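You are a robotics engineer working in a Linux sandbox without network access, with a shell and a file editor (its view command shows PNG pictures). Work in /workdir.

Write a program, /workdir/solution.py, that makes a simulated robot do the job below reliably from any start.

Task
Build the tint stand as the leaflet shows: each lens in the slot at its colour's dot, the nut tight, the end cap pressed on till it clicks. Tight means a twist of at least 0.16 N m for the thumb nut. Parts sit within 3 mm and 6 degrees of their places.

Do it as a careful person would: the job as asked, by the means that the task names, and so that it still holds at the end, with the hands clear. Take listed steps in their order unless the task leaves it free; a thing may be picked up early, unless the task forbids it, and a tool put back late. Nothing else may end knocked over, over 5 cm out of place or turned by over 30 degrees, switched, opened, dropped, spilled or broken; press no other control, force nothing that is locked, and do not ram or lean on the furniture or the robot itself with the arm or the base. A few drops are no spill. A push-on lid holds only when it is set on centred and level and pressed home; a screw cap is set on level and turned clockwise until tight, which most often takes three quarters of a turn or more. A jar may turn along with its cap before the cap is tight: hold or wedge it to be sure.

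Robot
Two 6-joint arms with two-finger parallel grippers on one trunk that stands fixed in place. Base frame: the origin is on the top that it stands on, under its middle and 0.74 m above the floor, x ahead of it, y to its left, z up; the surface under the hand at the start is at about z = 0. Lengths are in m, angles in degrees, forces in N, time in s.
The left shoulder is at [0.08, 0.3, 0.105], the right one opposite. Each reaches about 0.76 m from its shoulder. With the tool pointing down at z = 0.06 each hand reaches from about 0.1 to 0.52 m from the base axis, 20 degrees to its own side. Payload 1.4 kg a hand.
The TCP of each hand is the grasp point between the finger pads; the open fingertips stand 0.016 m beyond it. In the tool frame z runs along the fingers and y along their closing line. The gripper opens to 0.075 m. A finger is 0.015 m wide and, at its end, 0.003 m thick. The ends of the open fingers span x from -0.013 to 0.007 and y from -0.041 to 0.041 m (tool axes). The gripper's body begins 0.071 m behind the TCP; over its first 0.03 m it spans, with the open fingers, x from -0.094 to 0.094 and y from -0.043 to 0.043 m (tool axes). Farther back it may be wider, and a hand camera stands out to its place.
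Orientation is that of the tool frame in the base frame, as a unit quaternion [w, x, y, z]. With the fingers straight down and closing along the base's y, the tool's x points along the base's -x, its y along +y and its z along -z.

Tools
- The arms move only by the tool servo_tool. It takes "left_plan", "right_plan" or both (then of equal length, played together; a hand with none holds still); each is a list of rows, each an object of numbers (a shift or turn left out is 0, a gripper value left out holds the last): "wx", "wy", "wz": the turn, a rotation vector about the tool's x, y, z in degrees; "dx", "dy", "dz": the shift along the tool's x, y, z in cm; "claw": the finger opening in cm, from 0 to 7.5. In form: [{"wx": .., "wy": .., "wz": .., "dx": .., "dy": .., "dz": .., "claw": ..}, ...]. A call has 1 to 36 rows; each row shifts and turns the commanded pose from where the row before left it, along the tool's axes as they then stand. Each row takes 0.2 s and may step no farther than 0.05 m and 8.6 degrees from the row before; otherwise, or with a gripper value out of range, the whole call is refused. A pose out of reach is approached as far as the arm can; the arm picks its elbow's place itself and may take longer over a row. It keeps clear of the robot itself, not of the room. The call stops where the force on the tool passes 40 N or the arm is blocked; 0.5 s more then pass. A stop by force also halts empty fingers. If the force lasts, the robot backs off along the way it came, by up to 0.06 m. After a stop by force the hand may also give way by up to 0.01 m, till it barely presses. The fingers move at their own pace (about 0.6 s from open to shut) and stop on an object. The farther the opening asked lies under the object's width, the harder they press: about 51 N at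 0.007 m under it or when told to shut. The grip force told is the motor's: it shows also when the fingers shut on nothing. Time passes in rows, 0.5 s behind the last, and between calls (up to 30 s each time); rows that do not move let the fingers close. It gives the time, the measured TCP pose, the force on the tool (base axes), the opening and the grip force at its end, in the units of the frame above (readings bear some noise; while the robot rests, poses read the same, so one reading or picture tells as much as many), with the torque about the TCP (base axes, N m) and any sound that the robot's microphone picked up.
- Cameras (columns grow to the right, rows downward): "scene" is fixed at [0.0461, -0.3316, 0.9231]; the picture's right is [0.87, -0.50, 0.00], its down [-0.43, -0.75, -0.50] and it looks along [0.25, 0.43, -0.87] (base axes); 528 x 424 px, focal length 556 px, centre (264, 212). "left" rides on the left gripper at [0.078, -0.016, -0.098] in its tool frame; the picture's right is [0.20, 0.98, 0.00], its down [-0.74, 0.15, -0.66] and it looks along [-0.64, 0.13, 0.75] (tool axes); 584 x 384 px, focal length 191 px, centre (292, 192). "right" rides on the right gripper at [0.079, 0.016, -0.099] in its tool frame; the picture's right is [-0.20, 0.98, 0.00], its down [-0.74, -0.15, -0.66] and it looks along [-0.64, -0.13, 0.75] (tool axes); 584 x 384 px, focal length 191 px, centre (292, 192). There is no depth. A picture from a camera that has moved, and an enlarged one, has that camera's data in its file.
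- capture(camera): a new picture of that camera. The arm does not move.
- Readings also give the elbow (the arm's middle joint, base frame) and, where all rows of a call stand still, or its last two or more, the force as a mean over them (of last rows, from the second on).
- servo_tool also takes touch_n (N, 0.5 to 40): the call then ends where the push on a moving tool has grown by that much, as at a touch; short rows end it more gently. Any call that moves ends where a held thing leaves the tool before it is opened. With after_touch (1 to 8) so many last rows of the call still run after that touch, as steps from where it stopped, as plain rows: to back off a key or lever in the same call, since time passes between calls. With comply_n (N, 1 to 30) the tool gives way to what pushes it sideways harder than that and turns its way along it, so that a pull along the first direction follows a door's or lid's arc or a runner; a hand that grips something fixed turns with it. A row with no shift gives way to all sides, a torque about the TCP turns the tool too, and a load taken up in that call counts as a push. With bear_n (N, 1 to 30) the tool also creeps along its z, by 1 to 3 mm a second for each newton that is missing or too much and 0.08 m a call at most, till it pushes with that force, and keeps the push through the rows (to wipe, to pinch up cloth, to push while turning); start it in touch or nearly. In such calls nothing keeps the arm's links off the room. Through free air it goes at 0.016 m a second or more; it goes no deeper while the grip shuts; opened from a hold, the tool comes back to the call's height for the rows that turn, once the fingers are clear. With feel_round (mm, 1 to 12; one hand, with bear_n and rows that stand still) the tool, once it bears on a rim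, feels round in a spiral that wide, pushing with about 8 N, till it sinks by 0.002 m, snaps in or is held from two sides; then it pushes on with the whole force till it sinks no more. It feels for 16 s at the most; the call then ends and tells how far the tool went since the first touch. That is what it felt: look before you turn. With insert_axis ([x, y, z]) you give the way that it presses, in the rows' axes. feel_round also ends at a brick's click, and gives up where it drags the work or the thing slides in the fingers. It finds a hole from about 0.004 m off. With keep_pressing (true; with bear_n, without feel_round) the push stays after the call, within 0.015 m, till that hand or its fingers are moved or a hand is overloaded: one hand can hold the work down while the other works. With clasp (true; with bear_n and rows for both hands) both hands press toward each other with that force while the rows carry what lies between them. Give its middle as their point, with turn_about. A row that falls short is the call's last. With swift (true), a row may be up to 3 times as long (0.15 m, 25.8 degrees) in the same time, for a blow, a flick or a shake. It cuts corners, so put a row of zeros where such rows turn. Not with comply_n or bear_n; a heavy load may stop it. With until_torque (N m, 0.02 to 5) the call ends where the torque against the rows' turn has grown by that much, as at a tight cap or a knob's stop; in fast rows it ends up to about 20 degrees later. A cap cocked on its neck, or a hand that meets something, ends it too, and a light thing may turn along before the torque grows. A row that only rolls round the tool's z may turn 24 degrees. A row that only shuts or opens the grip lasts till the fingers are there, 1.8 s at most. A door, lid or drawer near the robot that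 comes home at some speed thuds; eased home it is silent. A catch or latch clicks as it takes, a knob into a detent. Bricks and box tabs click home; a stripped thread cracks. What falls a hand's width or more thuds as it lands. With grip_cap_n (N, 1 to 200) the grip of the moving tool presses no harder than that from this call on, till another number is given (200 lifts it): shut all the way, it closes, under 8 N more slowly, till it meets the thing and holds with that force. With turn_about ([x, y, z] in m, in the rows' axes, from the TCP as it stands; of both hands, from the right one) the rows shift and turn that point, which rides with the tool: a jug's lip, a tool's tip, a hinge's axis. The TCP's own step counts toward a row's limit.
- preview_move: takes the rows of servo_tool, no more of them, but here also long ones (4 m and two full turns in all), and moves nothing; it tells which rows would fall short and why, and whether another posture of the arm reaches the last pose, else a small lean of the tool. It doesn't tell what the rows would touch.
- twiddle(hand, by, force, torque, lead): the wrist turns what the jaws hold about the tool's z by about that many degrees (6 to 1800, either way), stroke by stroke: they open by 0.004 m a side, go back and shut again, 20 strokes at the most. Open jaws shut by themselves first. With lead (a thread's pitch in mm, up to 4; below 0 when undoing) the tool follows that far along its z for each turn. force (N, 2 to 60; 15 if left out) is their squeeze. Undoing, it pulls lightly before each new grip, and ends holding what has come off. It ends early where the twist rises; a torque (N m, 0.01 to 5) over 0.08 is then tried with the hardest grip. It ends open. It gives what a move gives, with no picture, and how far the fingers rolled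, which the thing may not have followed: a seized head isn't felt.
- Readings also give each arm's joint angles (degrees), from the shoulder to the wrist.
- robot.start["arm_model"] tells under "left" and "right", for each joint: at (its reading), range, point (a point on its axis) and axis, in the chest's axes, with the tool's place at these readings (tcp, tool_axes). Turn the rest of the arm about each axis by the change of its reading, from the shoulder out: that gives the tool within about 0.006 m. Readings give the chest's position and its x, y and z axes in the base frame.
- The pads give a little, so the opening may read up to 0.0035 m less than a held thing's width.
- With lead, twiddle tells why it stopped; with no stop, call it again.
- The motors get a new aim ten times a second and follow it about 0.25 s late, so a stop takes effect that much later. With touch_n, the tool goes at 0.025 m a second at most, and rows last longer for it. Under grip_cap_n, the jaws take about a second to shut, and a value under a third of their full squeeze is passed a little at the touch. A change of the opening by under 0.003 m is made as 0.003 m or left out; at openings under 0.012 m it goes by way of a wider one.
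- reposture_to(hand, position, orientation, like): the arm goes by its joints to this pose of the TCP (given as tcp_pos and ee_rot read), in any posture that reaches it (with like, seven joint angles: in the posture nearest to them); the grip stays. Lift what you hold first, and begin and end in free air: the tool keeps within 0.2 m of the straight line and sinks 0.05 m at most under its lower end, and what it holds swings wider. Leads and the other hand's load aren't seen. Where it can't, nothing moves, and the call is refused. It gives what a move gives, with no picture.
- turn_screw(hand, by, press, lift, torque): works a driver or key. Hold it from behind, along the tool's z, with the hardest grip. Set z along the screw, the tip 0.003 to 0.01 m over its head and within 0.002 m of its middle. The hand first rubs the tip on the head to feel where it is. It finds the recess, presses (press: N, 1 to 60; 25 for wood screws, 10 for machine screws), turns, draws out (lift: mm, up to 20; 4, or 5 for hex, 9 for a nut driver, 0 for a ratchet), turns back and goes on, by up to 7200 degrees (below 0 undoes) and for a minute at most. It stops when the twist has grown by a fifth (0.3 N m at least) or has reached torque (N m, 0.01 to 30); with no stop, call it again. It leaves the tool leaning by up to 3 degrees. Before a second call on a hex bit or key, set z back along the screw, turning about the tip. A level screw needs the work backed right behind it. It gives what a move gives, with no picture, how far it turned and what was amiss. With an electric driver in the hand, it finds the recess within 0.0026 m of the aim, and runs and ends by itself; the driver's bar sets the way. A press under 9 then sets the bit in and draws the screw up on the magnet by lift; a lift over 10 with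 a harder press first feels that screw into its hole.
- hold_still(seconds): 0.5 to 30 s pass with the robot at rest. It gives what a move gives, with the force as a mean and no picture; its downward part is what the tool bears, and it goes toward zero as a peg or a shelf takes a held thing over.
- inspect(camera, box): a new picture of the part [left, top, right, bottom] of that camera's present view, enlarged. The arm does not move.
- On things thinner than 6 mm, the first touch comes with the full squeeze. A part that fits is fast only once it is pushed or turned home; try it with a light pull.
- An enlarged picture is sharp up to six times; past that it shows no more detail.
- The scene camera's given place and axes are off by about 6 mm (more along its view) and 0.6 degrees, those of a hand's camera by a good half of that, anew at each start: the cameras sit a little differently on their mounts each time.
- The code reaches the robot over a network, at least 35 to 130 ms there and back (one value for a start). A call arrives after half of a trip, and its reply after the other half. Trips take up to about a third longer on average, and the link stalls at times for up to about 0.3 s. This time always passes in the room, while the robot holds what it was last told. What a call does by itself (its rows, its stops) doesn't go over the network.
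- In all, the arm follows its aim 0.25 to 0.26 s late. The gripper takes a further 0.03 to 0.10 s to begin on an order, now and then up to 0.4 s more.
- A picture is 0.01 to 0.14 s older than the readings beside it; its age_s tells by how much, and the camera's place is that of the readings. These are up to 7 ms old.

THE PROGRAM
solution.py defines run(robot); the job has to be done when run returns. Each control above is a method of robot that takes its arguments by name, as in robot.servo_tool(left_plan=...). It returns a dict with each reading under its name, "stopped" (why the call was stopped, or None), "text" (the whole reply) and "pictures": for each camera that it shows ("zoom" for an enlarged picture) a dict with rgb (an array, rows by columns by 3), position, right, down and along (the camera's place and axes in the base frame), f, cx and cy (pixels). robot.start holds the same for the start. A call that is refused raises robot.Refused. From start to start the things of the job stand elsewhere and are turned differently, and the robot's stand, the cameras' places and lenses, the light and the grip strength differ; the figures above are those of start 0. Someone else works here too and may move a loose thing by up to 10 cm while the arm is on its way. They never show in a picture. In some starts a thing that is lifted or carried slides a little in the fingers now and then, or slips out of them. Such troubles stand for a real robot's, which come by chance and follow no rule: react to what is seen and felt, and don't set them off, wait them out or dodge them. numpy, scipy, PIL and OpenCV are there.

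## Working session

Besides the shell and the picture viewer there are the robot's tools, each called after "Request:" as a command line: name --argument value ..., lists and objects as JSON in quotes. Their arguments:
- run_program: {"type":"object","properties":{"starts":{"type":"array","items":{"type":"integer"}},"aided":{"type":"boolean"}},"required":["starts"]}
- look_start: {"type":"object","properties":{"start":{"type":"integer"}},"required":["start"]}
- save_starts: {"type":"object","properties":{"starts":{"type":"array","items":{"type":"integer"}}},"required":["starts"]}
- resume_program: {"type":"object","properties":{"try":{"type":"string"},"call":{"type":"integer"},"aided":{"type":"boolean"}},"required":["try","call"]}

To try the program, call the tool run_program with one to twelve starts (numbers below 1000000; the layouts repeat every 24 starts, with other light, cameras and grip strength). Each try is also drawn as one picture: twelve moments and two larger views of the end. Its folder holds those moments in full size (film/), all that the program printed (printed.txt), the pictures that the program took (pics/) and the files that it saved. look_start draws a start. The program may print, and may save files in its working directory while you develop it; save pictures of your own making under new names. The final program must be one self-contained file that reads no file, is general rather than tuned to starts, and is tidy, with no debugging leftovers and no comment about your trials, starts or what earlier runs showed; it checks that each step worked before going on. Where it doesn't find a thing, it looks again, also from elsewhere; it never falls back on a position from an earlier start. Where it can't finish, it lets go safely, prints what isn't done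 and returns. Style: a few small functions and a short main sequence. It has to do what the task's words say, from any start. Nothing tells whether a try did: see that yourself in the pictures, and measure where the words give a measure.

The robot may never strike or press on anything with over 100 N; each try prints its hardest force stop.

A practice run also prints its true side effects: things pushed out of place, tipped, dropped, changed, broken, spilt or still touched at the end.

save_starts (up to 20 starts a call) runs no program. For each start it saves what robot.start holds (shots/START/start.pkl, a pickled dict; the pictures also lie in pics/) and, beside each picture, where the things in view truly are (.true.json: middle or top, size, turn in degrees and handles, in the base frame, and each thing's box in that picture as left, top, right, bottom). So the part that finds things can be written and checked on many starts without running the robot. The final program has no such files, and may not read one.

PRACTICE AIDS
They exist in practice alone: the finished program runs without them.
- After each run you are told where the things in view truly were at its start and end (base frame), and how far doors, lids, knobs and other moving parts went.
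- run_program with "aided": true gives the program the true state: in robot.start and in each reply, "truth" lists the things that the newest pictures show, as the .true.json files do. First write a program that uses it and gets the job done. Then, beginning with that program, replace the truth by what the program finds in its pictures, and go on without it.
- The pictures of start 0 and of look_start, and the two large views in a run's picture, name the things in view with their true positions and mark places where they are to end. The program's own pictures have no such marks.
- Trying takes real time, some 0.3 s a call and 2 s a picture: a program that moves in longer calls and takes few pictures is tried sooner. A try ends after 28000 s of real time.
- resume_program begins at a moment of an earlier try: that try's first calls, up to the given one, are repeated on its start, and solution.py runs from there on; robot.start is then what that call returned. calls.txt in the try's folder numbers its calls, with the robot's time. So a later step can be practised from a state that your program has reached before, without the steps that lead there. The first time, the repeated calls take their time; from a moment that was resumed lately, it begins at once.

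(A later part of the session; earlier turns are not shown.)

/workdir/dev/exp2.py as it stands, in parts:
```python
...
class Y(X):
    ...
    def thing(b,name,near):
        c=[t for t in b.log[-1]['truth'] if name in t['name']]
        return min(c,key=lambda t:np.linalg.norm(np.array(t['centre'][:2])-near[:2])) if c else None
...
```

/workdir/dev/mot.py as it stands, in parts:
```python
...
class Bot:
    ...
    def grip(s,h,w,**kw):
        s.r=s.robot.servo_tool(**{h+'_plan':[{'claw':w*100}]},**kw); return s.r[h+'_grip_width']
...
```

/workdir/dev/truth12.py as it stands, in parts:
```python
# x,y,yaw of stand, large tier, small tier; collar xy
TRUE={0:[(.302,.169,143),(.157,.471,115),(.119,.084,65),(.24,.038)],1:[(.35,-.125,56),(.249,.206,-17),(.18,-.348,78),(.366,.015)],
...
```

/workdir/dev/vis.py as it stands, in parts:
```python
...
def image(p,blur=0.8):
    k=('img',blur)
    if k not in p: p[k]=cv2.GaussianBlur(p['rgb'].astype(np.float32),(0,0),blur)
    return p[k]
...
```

View /workdir/pics/m2.png

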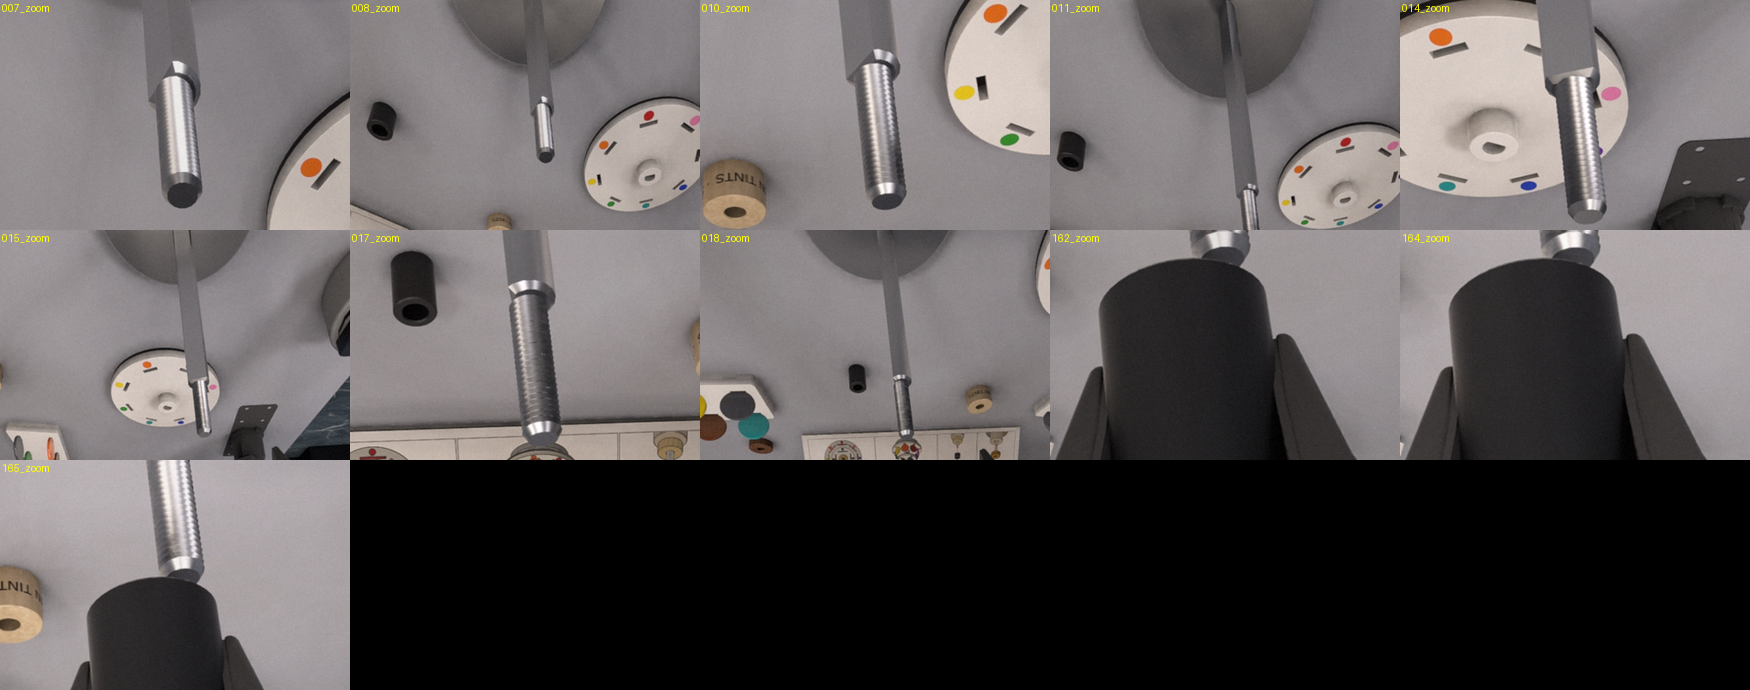

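```bash
mkdir -p /workdir/src; cd /workdir/src; cat > a_base.py <<'E'
"""Builds the tint stand as its leaflet shows.

The hand cameras find the parts by fitting their edges. One Kalman filter holds the poses of
all things together with the errors of both arms, so every picture also calibrates the arms.
"""
import cv2
import numpy as np
from numpy.linalg import inv, norm
from scipy.optimize import linear_sum_assignment
from scipy.spatial import ConvexHull
from scipy.spatial.transform import Rotation

MM, DEG = 0.001, np.pi / 180


class Trouble(Exception):
    """A step did not work out."""


# ---------------------------------------------------------------- poses (4 x 4, also stacked)

def shift(x=0.0, y=0.0, z=0.0):
    offset = np.stack(np.broadcast_arrays(x, y, z), -1)
    pose = np.tile(np.eye(4), offset.shape[:-1] + (1, 1))
    pose[..., :3, 3] = offset
    return pose


def turn(axis, degrees):
    i, j = {"x": (1, 2), "y": (2, 0), "z": (0, 1)}[axis]
    angle = np.radians(degrees)
    pose = np.tile(np.eye(4), angle.shape + (1, 1))
    pose[..., i, i] = pose[..., j, j] = np.cos(angle)
    pose[..., j, i], pose[..., i, j] = np.sin(angle), -np.sin(angle)
    return pose


def twist(v):
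    """The pose of a shift and a rotation vector."""
    v = np.array(v, float)
    pose = shift(v[..., 0], v[..., 1], v[..., 2])
    turns = Rotation.from_rotvec(v[..., 3:].reshape(-1, 3)).as_matrix()
    pose[..., :3, :3] = turns.reshape(v.shape[:-1] + (3, 3))
    return pose


def untwist(pose):
    turns = Rotation.from_matrix(pose[..., :3, :3].reshape(-1, 3, 3)).as_rotvec()
    return np.concatenate([origin(pose), turns.reshape(pose.shape[:-2] + (3,))], -1)


def origin(pose):
    return pose[..., :3, 3]


def rotate(pose, vectors):
    return vectors @ pose[..., :3, :3].swapaxes(-1, -2)


def apply(pose, points):
    return rotate(pose, points) + origin(pose)[..., None, :]


def unit(v):
    return v / (norm(v, axis=-1, keepdims=True) + 1e-12)


def spread(across, up, tilt, yaw):
    """Standard deviations of a pose, from millimetres and degrees."""
    return np.array([across * MM, across * MM, up * MM, tilt * DEG, tilt * DEG, yaw * DEG])


HERE, FLIP = np.eye(4), turn("y", 180)


# ---------------------------------------------------------------- shapes

def circle(radius, x=0.0, y=0.0):
    angle = np.arange(48) * 7.5 * DEG
    return np.c_[x + radius * np.cos(angle), y + radius * np.sin(angle)]


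def oblong(x0, x1, y0, y1):
    return np.array([(x0, y0), (x1, y0), (x1, y1), (x0, y1)])


def flatted(radius, flat):
    """A D section, its flat toward x."""
    angle = np.linspace(1, -1, 33) * (np.pi - np.arccos(flat / radius))
    return radius * np.c_[-np.cos(angle), np.sin(angle)]


def level(section, z):
    return np.c_[section, np.full(len(section), z)]


def trace(corners, closed=True):
    """Edge points along a polyline, as rows of place and direction."""
    corners = np.array(corners, float)
    corners = np.r_[corners, corners[:1]] if closed else corners
    steps = np.diff(corners, axis=0)
    ends = np.r_[0, np.cumsum(norm(steps, axis=1))]
    count = int(np.clip(ends[-1] / (2 * MM), 2, 56))
    along = (np.arange(count) + 0.5) * ends[-1] / count
    i = np.searchsorted(ends, along) - 1
    return np.c_[corners[i] + unit(steps[i]) * (along - ends[i])[:, None], unit(steps[i])]


def moved(pose, edges):
    return np.concatenate([apply(pose, edges[:, :3]), rotate(pose, edges[:, 3:])], -1)


class Solid:
    """The convex hull of some corners."""

    def __init__(self, corners):
        self.corners = np.array(corners)
        self.planes = np.unique(ConvexHull(self.corners).equations.round(7), axis=0)
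        self.middle = self.corners.mean(0, keepdims=True)
        self.radius = norm(self.corners - self.middle, axis=1).max()

    def heights(self, points):
        return points @ self.planes[:, :3].T + self.planes[:, 3]

    def gap(self, other, poses):
        """A lower bound of the distance to another solid at these poses in this one's frame."""
        theirs = self.heights(apply(poses, other.corners)).min(-2).max(-1)
        mine = other.heights(apply(inv(poses), self.corners)).min(-2).max(-1)
        return np.maximum(theirs, mine)

    def hides(self, points, eye, grown):
        start, end = self.heights(points) - grown, self.heights(eye) - grown
        cross = start / (start - end + 1e-12)
        enter = np.where(start > end, cross, 0).max(1)
        leave = np.where(start > end, 1, cross).min(1)
        return (np.maximum(enter, 0) < leave) & (end.max() > 0)


class Prism(Solid):
    """A section drawn out along the z of a pose."""

    def __init__(self, section, low, high, pose=HERE):
        self.section, self.ends, self.pose = section, (low, high), pose
        coarse = section[::3] if len(section) == 48 else section
        super().__init__(apply(pose, np.r_[level(coarse, low), level(coarse, high)]))
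        self.rims = [moved(pose, trace(level(section, z))) for z in self.ends]

    def sides(self, eye):
        """The two edges that bound its outline as seen from the eye."""
        eye = apply(inv(self.pose), eye)[0, :2] @ [1, 1j]
        bearing = np.angle((self.section @ [1, 1j] - eye) / -eye)
        return [moved(self.pose, trace([[*self.section[i], z] for z in self.ends], False))
                for i in (bearing.argmin(), bearing.argmax())]


def block(x0, x1, y0, y1, z0, z1):
    return Prism(oblong(x0, x1, y0, y1), z0, z1)


def rod(radius, low, high):
    return Prism(circle(radius), low, high)


def ring(radius, z, x=0.0):
    return trace(level(circle(radius, x), z))


class Shape:
    """Solids and the edges drawn on them; round parts also say where and how wide to grip."""

    def __init__(self, solids, marks=(), grip=0.0, width=0.0, mass=0.0):
        self.solids, self.marks = solids, list(marks)
        self.grip, self.width, self.mass = grip, width, mass
        self.corners = np.vstack([solid.corners for solid in solids])
        self.radius, self.height = norm(self.corners[:, :2], axis=1).max(), self.corners[:, 2].max()

    def edges(self, eye):
        prisms = [solid for solid in self.solids if isinstance(solid, Prism)]
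        return np.vstack(self.marks + [e for p in prisms for e in p.rims + p.sides(eye)])


PLATE, SLOT_DEPTH, SHOULDER, STUD_TOP, LENS_MIDDLE = 0.014, 0.008, 0.169, 0.199, 0.0295
DOTS = {"large tier": ["red", "orange", "yellow", "green", "teal", "blue", "purple", "pink"],
        "small tier": ["grey", "brown", "grey", "brown"]}
SLOT_RADIUS, DOT_BEYOND = {"large tier": 0.0582, "small tier": 0.031}, {"large tier": 0.0114, "small tier": 0.0096}
RACK_PLACES = [shift(x, y, PLATE - SLOT_DEPTH) for y in (-0.024, 0.024) for x in (-0.058, 0, 0.058)]


def spokes(kind):
    return turn("z", np.linspace(0, 360, len(DOTS[kind]), endpoint=False))


def tier_shape(kind, radius, mass):
    slot = SLOT_RADIUS[kind]
    marks = np.r_[ring(0.0054, PLATE, slot + DOT_BEYOND[kind]),
                  trace(level(oblong(slot - 0.00233, slot + 0.00233, -0.00935, 0.00935), PLATE))]
    hole = trace(level(flatted(0.0063, 0.0043), 0.030))
    return Shape([rod(radius, 0, PLATE), rod(0.0138, PLATE, 0.030)],
                 [hole, *moved(spokes(kind), marks)], 0.019, 0.0276, mass)


def stand_shape(shaft):
    return Shape([rod(0.060, 0, PLATE), Prism(shaft, PLATE, SHOULDER - MM), rod(0.004, SHOULDER + MM, 0.1978)],
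                 [ring(0.003, STUD_TOP)], 0.14, 0.011, 1.3)


def leaflet_shape():
    face = [(0, 0.211, 0.003), (0, -0.211, 0.003), (0.124, -0.211, 0.268), (0.124, 0.211, 0.268)]
    return Shape([Solid(face + [(0.2, 0.211, 0), (0.2, -0.211, 0)])],
                 [trace([face[i - 1], face[i]], False)[::2] for i in range(4)])


SHAPES = {
    "stand": stand_shape(circle(0.006)),
    "large tier": tier_shape("large tier", 0.078, 0.2),
    "small tier": tier_shape("small tier", 0.048, 0.08),
    "collar": Shape([rod(0.020, 0, 0.014)], [ring(0.0065, 0.014)], 0.005, 0.040),
    "spacer": Shape([rod(0.011, 0, 0.028)], [ring(0.0065, 0.028)], 0.012, 0.022),
    "drum": Shape([rod(0.0188, 0, 0.026)], [ring(0.0065, 0.026)], 0.010, 0.0376),
    "nut": Shape([rod(0.0147, 0.004, 0.016), rod(0.008, 0, 0.004)], [ring(0.005, 0.016)], 0.0055, 0.0294),
    "cap": Shape([rod(0.009, 0, 0.014)], [ring(0.0062, 0.0165)], 0.006, 0.018),
    "lens": Shape([Prism(circle(0.021), -0.002, 0.002, shift(z=LENS_MIDDLE) @ turn("x", 90)),
                   block(-0.009, 0.009, -0.002, 0.002, 0, 0.0105)], [], 0.029, 0.004),
    "rack": Shape([block(-0.083, 0.083, -0.0385, 0.0385, 0, PLATE)]),
    "leaflet": leaflet_shape(),
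}
E
cat > b_arm.py <<'E'


# ---------------------------------------------------------------- the arms' build

SIDES = {"left": 1, "right": -1}
LOWEST, HIGHEST = np.array([-148, -88, 20, -88, -88, -118]), np.array([148, 118, 175, 88, 88, 118])
WRIST_TO_TOOL = FLIP @ shift(0.044, 0, 0.1662)
MOUNTS = {1: twist([0.0788, -0.016, -0.0995, -0.5995, -0.4883, 1.3038]),
          -1: twist([0.0788, 0.016, -0.0995, -0.5152, -0.6327, 1.6902])}
FINGER_PROFILE = [(0.0145, -0.004, 0.003), (-0.0135, -0.027, 0.008), (-0.038, -0.052, 0.018), (-0.056, -0.094, 0.024)]
LINKS = [block(-0.04, 0.04, -0.05, 0.05, 0.05, 0.3), block(-0.04, 0.28, -0.045, 0.045, -0.02, 0.1),
         block(-0.04, 0.04, -0.04, 0.04, -0.11, 0.04)]
HAND = [block(-0.096, 0.012, -0.044, 0.044, -0.085, -0.071), block(-0.093, -0.012, -0.032, 0.032, -0.2, -0.085),
        block(-0.012, 0.066, -0.025, 0.025, -0.135, -0.108)]
CAMERA_BODY = block(-0.014, 0.014, -0.014, 0.014, -0.03, 0.002)
TABLE, MAST = block(-0.1, 0.9, -0.9, 0.9, -0.05, 0), rod(0.06, 0, 0.8)
FOOT = [block(-0.04, 0.04, -0.1, 0.1, -0.105, -0.095), rod(0.055, -0.105, 0.05)]


def finger_solids(sign):
    cuts = [level(oblong(back, 0.0065, 0, sign * thick), z) for z, back, thick in FINGER_PROFILE]
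    carriage = block(-0.094, 0.008, -sign * 0.038, sign * 0.024, -0.071, -0.06)
    return [Solid(np.r_[a, b]) for a, b in zip(cuts, cuts[1:])] + [carriage]


FINGERS = {sign: finger_solids(sign) for sign in (1, -1)}


def fingers_shape(width):
    """The outline of the open fingertips as their own hand's camera sees it."""
    marks = []
    for sign in (1, -1):
        outer = [(0.0065, sign * (width / 2 + thick), z) for z, _, thick in FINGER_PROFILE[:3]]
        inner = [(back, sign * width / 2, z) for z, back, _ in FINGER_PROFILE[:2]]
        marks += [trace(outer, False), trace([(0.0065, sign * width / 2, 0.0145)] + inner, False)]
    return Shape([Solid(np.vstack(marks)[:, :3] - [0.01, 0, 0.002])], marks)


def arm_base(side):
    return shift(0.06, 0.3 * side, 0.105)


def forward(side, q):
    """The frames of upper arm, forearm, wrist and tool at these joint angles."""
    q = np.moveaxis(q, -1, 0)
    upper = arm_base(side) @ turn("z", q[0]) @ shift(0.02) @ turn("y", q[1])
    fore = upper @ shift(z=0.264) @ turn("y", q[2] - 90)
    wrist = fore @ shift(0.245, 0, 0.06) @ turn("y", q[3] - 90)
    return upper, fore, wrist, wrist @ shift(z=-0.074) @ turn("x", q[4]) @ turn("z", q[5]) @ WRIST_TO_TOOL


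def inverse(side, tool):
    wrist = inv(arm_base(side)) @ tool @ inv(WRIST_TO_TOOL)
    x, y, z = np.moveaxis(origin(wrist), -1, 0)
    pan = np.arctan2(y, x)
    m = turn("z", -pan / DEG) @ wrist
    pitch = np.arctan2(m[..., 0, 2], m[..., 2, 2])
    out, up = np.hypot(x, y) - 0.02 + 0.074 * np.sin(pitch), z + 0.074 * np.cos(pitch)
    a, b = 0.264, np.hypot(0.245, 0.06)
    bend = np.arccos(np.clip((out ** 2 + up ** 2 - a * a - b * b) / (2 * a * b), -1, 1))
    shoulder = np.arctan2(out, up) - np.arctan2(b * np.sin(bend), a + b * np.cos(bend))
    elbow = bend + np.arctan2(0.06, 0.245)
    return np.stack([pan, shoulder, elbow, pitch + np.pi - shoulder - elbow, np.arcsin(np.clip(-m[..., 1, 2], -1, 1)),
                     np.arctan2(m[..., 1, 0], m[..., 1, 1])], -1) / DEG


def leeway(q):
    """Degrees left to the nearest joint limit."""
    return np.minimum(q - LOWEST, HIGHEST - q).min(-1)


def weight_torques(side, q, load):
    """What the links and a load put on the three pitch joints, in N m."""
    upper, fore, wrist, tool = forward(side, q)
    pivots = [origin(frame) for frame in (upper, fore, wrist)]
    masses = [(1.4, (pivots[0] + pivots[1]) / 2, 0), (1.0, (pivots[1] + pivots[2]) / 2, 1), (0.45, pivots[2], 2),
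              (0.4, origin(wrist @ shift(z=-0.074)), 2), (0.7, origin(tool @ shift(-0.04, 0, -0.085)), 2), (load, origin(tool), 2)]
    torques = np.zeros(np.shape(q))
    for j, pivot in enumerate(pivots):
        moment = sum(np.cross(place - pivot, [0, 0, -9.81 * mass]) for mass, place, link in masses if link >= j)
        torques[..., j + 1] = (moment * upper[..., :3, 1]).sum(-1)
    return torques


# ---------------------------------------------------------------- what is believed

class Belief:
    """A Gaussian over the arms' errors and the things' poses."""

    def __init__(self):
        self.mean, self.cov = np.zeros(0), np.zeros((0, 0))

    def grow(self, sigma, mean=0.0):
        start = len(self.mean)
        self.mean = np.r_[self.mean, np.broadcast_to(mean, len(sigma))]
        self.cov = np.pad(self.cov, (0, len(sigma)))
        self.loosen(slice(start, None), sigma)
        return slice(start, len(self.mean))

    def loosen(self, slot, sigma, keep=1.0):
        self.mean[slot] *= keep
        self.cov[slot] *= keep
        self.cov[:, slot] *= keep
        self.cov[slot, slot] += np.diag(np.square(sigma))

    @staticmethod
    def linearise(pose_of, x):
        """A pose that depends on the state, and the derivative of its twist."""
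        pose = pose_of(x)
        return pose, untwist(inv(pose) @ pose_of(x + 1e-6 * np.eye(len(x)))).T / 1e-6

    def put(self, thing, parent, place, sigma):
        """Sets a thing at a place in its parent's frame; the place may depend on the state."""
        change = np.eye(len(self.mean))
        if callable(place):
            place, change[thing.slot] = self.linearise(place, self.mean)
        else:
            change[thing.slot] = 0
        self.cov = change @ self.cov @ change.T
        self.mean[thing.slot] = 0
        self.loosen(thing.slot, sigma)
        thing.parent, thing.place = parent, place

    def hand_over(self, thing, parent, sigma):
        """Leaves a thing where it is, but it moves with another parent from now on."""
        self.put(thing, parent, lambda x: inv(parent.pose(x)) @ thing.pose(x), sigma)


class Thing:
    """A part; place is None while it has not been found."""

    def __init__(self, belief, kind):
        self.belief, self.kind, self.shape = belief, kind, SHAPES.get(kind)
        self.slot = belief.grow(np.zeros(6))
        self.parent = self.place = self.colour = None

    def pose(self, x=None):
        x = self.belief.mean if x is None else x
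        own = self.place @ twist(x[..., self.slot])
        return own if self.parent is None else self.parent.pose(x) @ own

    def root(self):
        """The arm that carries it, or the thing on the table that it belongs to."""
        return self.parent.root() if isinstance(self.parent, Thing) else self.parent or self

    def solids(self, x=None):
        pose = self.pose(x)
        return [(solid, pose) for solid in self.shape.solids]

    def __str__(self):
        return f"{self.colour} {self.kind}" if self.colour else self.kind
E
cat > c_move.py <<'E'


# ---------------------------------------------------------------- one arm

STICTION = np.array([0.05, 0.12, 0.15, 0.3, 0.3, 0.35])
WOBBLE = spread(0.9, 0.9, 0.22, 0.22)


class Arm:
    """Moves one arm by its joint readings q, and knows where those truly put it."""

    def __init__(self, robot, belief, name):
        self.robot, self.belief, self.name, self.side = robot, belief, name, SIDES[name]
        self.offsets = belief.grow([1.2, 1.2, 1.6, 1.6, 1.3, 1.3])
        self.sag = belief.grow([0, 0.03, 0.1, 0.2, 0, 0], [0, 0.03, 0.38, 0.72, 0, 0])
        self.seating = belief.grow(spread(3, 0.7, 0.02, 0))
        self.mount = belief.grow(spread(3.5, 3.5, 0.35, 0.35))
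        self.wobble = belief.grow(WOBBLE)
        self.held, self.q = None, None
        self.read(robot.start)
        self.sent, self.aim = forward(self.side, self.q)[-1], self.q
        self.bias, self.heading = np.zeros(6), np.zeros(6)

    def read(self, reply):
        w, x, y, z = reply[self.name + "_ee_rot"]
        tool = twist([*reply[self.name + "_tcp_pos"], *Rotation.from_quat([x, y, z, w]).as_rotvec()])
        q = inverse(self.side, tool)
        if self.q is not None:
            keep = np.exp(-norm(q - self.q) / 50)
            self.belief.loosen(self.wobble, WOBBLE * np.sqrt(1 - keep ** 2), keep)
        self.q, self.width, self.reply = q, reply[self.name + "_grip_width"], reply

    def joint_error(self, q, x):
        load = self.held.shape.mass if self.held else 0
        return x[..., self.offsets] + x[..., self.sag] * weight_torques(self.side, q, load)

    def frames(self, q, x=None):
        x = self.belief.mean if x is None else x
        seating = twist(x[..., self.seating])
        *links, tool = [seating @ frame for frame in forward(self.side, q + self.joint_error(q, x))]
        return *links, tool @ twist(x[..., self.wobble])

    def pose(self, x=None):
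        return self.frames(self.q, x)[-1]

    def camera(self, x=None):
        x = self.belief.mean if x is None else x
        return self.pose(x) @ MOUNTS[self.side] @ twist(x[..., self.mount])

    def reading(self, tool):
        """The joint readings at which the tool truly has this pose."""
        x = self.belief.mean
        true = inverse(self.side, inv(twist(x[self.seating])) @ tool @ inv(twist(x[self.wobble])))
        return true - self.joint_error(true - self.joint_error(true, x), x)

    def solids(self, q, width, x=None):
        *links, tool = self.frames(q, x)
        fingers = [(solid, tool @ shift(y=sign * width / 2)) for sign in FINGERS for solid in FINGERS[sign]]
        return [*zip(LINKS, links), *fingers, *[(solid, tool) for solid in HAND], (CAMERA_BODY, tool @ MOUNTS[self.side])]

    def picture(self, box=None):
        if box is None:
            return Picture(self, self.robot.capture(camera=self.name)["pictures"][self.name])
        return Picture(self, self.robot.inspect(camera=self.name, box=[float(v) for v in box])["pictures"]["zoom"])
E
cat > d_see.py <<'E'


# ---------------------------------------------------------------- pictures

FRAME, FOCAL = np.array([584, 384]), 190.8
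FIT_FLOOR = np.diag(spread(0.15, 0.15, 0.12, 0.12) ** 2)


def sample(image, pixels):
    flat = pixels.reshape(-1, 2).astype(np.float32)
    padded = np.pad(flat, ((0, 1024 - len(flat) % 1024), (0, 0))).reshape(-1, 1024, 2)
    values = cv2.remap(image, padded, None, cv2.INTER_LINEAR, borderMode=cv2.BORDER_REPLICATE)
    return values.reshape(-1, image.shape[2])[:len(flat)].reshape(pixels.shape[:-1] + (-1,))


def zoom_box(points, margin):
    """The part of a hand camera's view that holds these points (camera frame), or None."""
    points = points[points[:, 2] > 0.02]
    pixels = points[:, :2] / points[:, 2:] * FOCAL + FRAME / 2
    if not ((pixels > 0) & (pixels < FRAME)).all(1).any():
        return None
    room = margin * FOCAL / points[:, 2:]
    low, high = np.maximum((pixels - room).min(0), 0), np.minimum((pixels + room).max(0), FRAME)
    half = FRAME / 2 * np.clip(((high - low) / FRAME).max(), 1 / 6, 0.99)
    middle = np.clip((low + high) / 2, half + 0.1, FRAME - half - 0.1)
    return np.r_[middle - half, middle + half]


class Picture:
    """A hand camera's picture; it is valid until that arm moves."""

    def __init__(self, arm, data):
        self.arm, self.f, self.centre = arm, data["f"], np.array([data["cx"], data["cy"]]) - 0.5
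        self.rgb, self.size = data["rgb"], np.array(data["rgb"].shape[1::-1])
        self.tones = np.log(cv2.GaussianBlur(self.rgb.astype(np.float32), (0, 0), 0.9) + 12)
        dy, dx = np.gradient(self.tones, axis=(0, 1))
        power = (dx * dx + dy * dy).sum(2)
        self.noise = max(3 * np.sqrt(np.median(power)), 0.012)
        self.grain = np.dstack([(dx * dx - dy * dy).sum(2), 2 * (dx * dy).sum(2)]) / (power + self.noise ** 2)[..., None]

    def pixels(self, points):
        return points[..., :2] / np.maximum(points[..., 2:], 0.01) * self.f + self.centre

    def rays(self, pixels):
        return np.c_[(pixels - self.centre) / self.f, np.ones(len(pixels))]

    def inside(self, pixels):
        return ((pixels > 3) & (pixels < self.size - 4)).all(-1)

    def project(self, edges):
        """Pixels and normals of edge points given in the camera's frame."""
        pixels = self.pixels(edges[..., :3])
        along = unit(self.pixels(edges[..., :3] + 1e-5 * edges[..., 3:]) - pixels)
        return pixels, along[..., ::-1] * [1, -1]

    def support(self, edges, blur):
        """How well each edge point agrees with the picture's edges, from -1 to 1."""
        pixels, n = self.project(edges)
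        grain = sample(cv2.GaussianBlur(self.grain, (0, 0), blur), pixels) * max(1, 0.55 * blur)
        agreement = grain[..., 0] * (n[..., 0] ** 2 - n[..., 1] ** 2) + grain[..., 1] * 2 * n[..., 0] * n[..., 1]
        return np.tanh(1.5 * agreement) * self.inside(pixels)

    def nearest_edges(self, pixels, normals, reach):
        """The distance along each normal to the likeliest edge, and how clear that edge is."""
        steps = np.arange(-int(2 * reach) - 3, int(2 * reach) + 4) / 2
        line = pixels[:, None] + steps[:, None] * normals[:, None]
        profile = sum(sample(self.tones, line + k * normals[:, None, ::-1] * [1, -1]) for k in (-1.5, 0, 1.5)) / 3
        slope, steps = norm(profile[:, 2:] - profile[:, :-2], axis=2), steps[2:-2]
        before, peak, after = slope[:, :-2], slope[:, 1:-1], slope[:, 2:]
        grain = sample(self.grain, line[:, 2:-2])
        nx, ny = normals.T[..., None]
        clear = np.maximum(grain[..., 0] * (nx * nx - ny * ny) + grain[..., 1] * 2 * nx * ny, 0)
        clear *= (peak >= before) & (peak > after)
        best = (np.arange(len(pixels)), (clear * peak ** 0.25 * np.exp(-(steps / reach) ** 2)).argmax(1))
        nudge = 0.25 * (before - after)[best] / np.minimum((before - 2 * peak + after)[best], -1e-6)
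        return steps[best[1]] + np.clip(nudge, -0.3, 0.3), clear[best]

    def tone(self, points):
        """The median log colour at these points of the world."""
        return np.median(sample(self.tones, self.pixels(apply(inv(self.arm.camera()), points))), axis=-2)


class Scene:
    """The arms, the things and what the pictures tell about them."""

    def __init__(self, robot):
        self.belief, self.random = Belief(), np.random.default_rng(0)
        self.arms = [Arm(robot, self.belief, name) for name in SIDES]
        kinds = ["large tier", "small tier", "rack", "rack", "stand", "leaflet", "collar", "spacer", "spacer", "drum", "nut", "cap"]
        self.things = [Thing(self.belief, kind) for kind in kinds + ["lens"] * 12]
        self.stand = self.all("stand")[0]

    def all(self, *kinds):
        return [thing for thing in self.things if thing.kind in kinds]

    def found(self):
        return [thing for thing in self.things if thing.place is not None]

    def fixtures(self):
        return [(MAST, HERE)] + [(solid, arm_base(side)) for side in SIDES.values() for solid in FOOT]

    def in_sight(self, picture, points, x, own=None):
        """Which points of the world the picture shows."""
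        camera = picture.arm.camera(x)
        seen = picture.inside(picture.pixels(apply(inv(camera), points)))
        covers = [(s, pose, -0.3 * MM if thing is own else 0.6 * MM) for thing in self.found() for s, pose in thing.solids(x)]
        if own is None or own.kind != "fingers":
            covers += [(s, pose, 1.2 * MM) for arm in self.arms for s, pose in arm.solids(arm.q, arm.width, x)]
        for solid, pose, grown in covers + [(s, pose, 0) for s, pose in self.fixtures()]:
            local = apply(inv(pose), np.r_[points[seen], origin(camera)[None]])
            seen[seen] = ~solid.hides(local[:-1], local[-1:], grown)
        return seen

    def visible_edges(self, picture, thing, x):
        pose = thing.pose(x)
        edges = thing.shape.edges(origin(inv(pose) @ picture.arm.camera(x))[None])
        return edges[self.in_sight(picture, apply(pose, edges[:, :3]), x, thing)]

    def search(self, picture, edges, pose, cov):
        """Tries poses drawn from the belief; gives the best one's twist and how fine the search got."""
        edges = edges[::len(edges) // 70 + 1]
        values, vectors = np.linalg.eigh(cov)
        root = vectors * np.sqrt(np.maximum(values, 0))
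        pixels = picture.pixels(apply(pose @ twist(np.r_[np.zeros((1, 6)), root.T]), edges[:, :3]))
        scatter = np.sqrt(np.square(pixels[1:] - pixels[0]).sum((0, 2)).mean())
        blur = min(scatter / 7, norm(pixels[0].std(0)) / 5)
        best, scale = np.zeros((1, 6)), 1.4
        while scatter * scale > 3:
            draws = np.r_[best, np.repeat(best, 1200 // len(best), 0) + scale * self.random.normal(size=(1200, 6))]
            score = picture.support(moved(pose @ twist(draws @ root.T), edges), max(blur, 1)).mean(1)
            best = draws[np.argsort(0.004 * np.square(draws).sum(1) - score)[:8]]
            scale, blur = scale * 0.4, blur * 0.6
        return root @ best[0], np.clip(scatter / 3, 3, 8)

    def fit(self, picture, thing):
        """Fits a thing's edges to a picture: the share that matched (None if too few show), mean and covariance."""
        prior, cov = self.belief.mean, self.belief.cov
        relative = lambda state: inv(picture.arm.camera(state)) @ thing.pose(state)
        edges = self.visible_edges(picture, thing, prior)
        if len(edges) < 12:
            return None, prior, cov
        pose, jac = self.belief.linearise(relative, prior)
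        start, reach = self.search(picture, edges, pose, jac @ cov @ jac.T)
        x = prior + cov @ jac.T @ np.linalg.solve(jac @ cov @ jac.T + 1e-6 * FIT_FLOOR, start)
        for step, reach in enumerate(np.geomspace(reach, 2, 6)):
            pose, jac = self.belief.linearise(relative, x)
            edges = self.visible_edges(picture, thing, x) if step % 3 == 0 else edges
            if len(edges) < 12:
                return None, prior, cov
            info, pull, quality = edge_evidence(picture, edges, pose, reach)
            gain = cov @ jac.T @ inv(np.eye(6) + info @ jac @ cov @ jac.T)
            x = prior + gain @ (pull + info @ jac @ (x - prior))
        cov = cov - gain @ info @ jac @ cov
        return quality, x, (cov + cov.T) / 2

    def observe(self, picture, thing, needed=0.45):
        """Takes a fit over if it is good; None if the thing hardly shows."""
        quality, mean, cov = self.fit(picture, thing)
        if quality is not None and quality > needed:
            self.belief.mean, self.belief.cov = mean, cov
        return quality if quality is None else quality > needed

    def zoom(self, arm, points, margin=0.012):
        box = zoom_box(apply(inv(arm.camera()), points), margin)
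        return None if box is None else arm.picture(box)


def edge_evidence(picture, edges, pose, reach):
    """What the nearest edges say about a twist of the pose, in information form, and the share that matched."""
    pixels, normals = picture.project(moved(pose, edges))
    slopes = ((picture.pixels(apply(pose @ twist(1e-6 * np.eye(6)), edges[:, :3])) - pixels) * normals).sum(2).T / 1e-6
    miss, clear = picture.nearest_edges(pixels, normals, reach)
    coarse = 0.2 * MM * picture.f / np.median(apply(pose, edges[:, :3])[:, 2])
    sigma = np.hypot(reach / 3, coarse)
    weight = clear / (1 + (miss / sigma) ** 2) / sigma ** 2 / 2
    info, pull = (slopes.T * weight) @ slopes, (slopes.T * weight) @ miss
    soften = inv(np.eye(6) + info @ FIT_FLOOR)
    return soften @ info, soften @ pull, np.mean(np.minimum(1.5 * clear, 1) * (abs(miss) < 1.2 + 1.5 * coarse))
E
```

```text
(no output)
```

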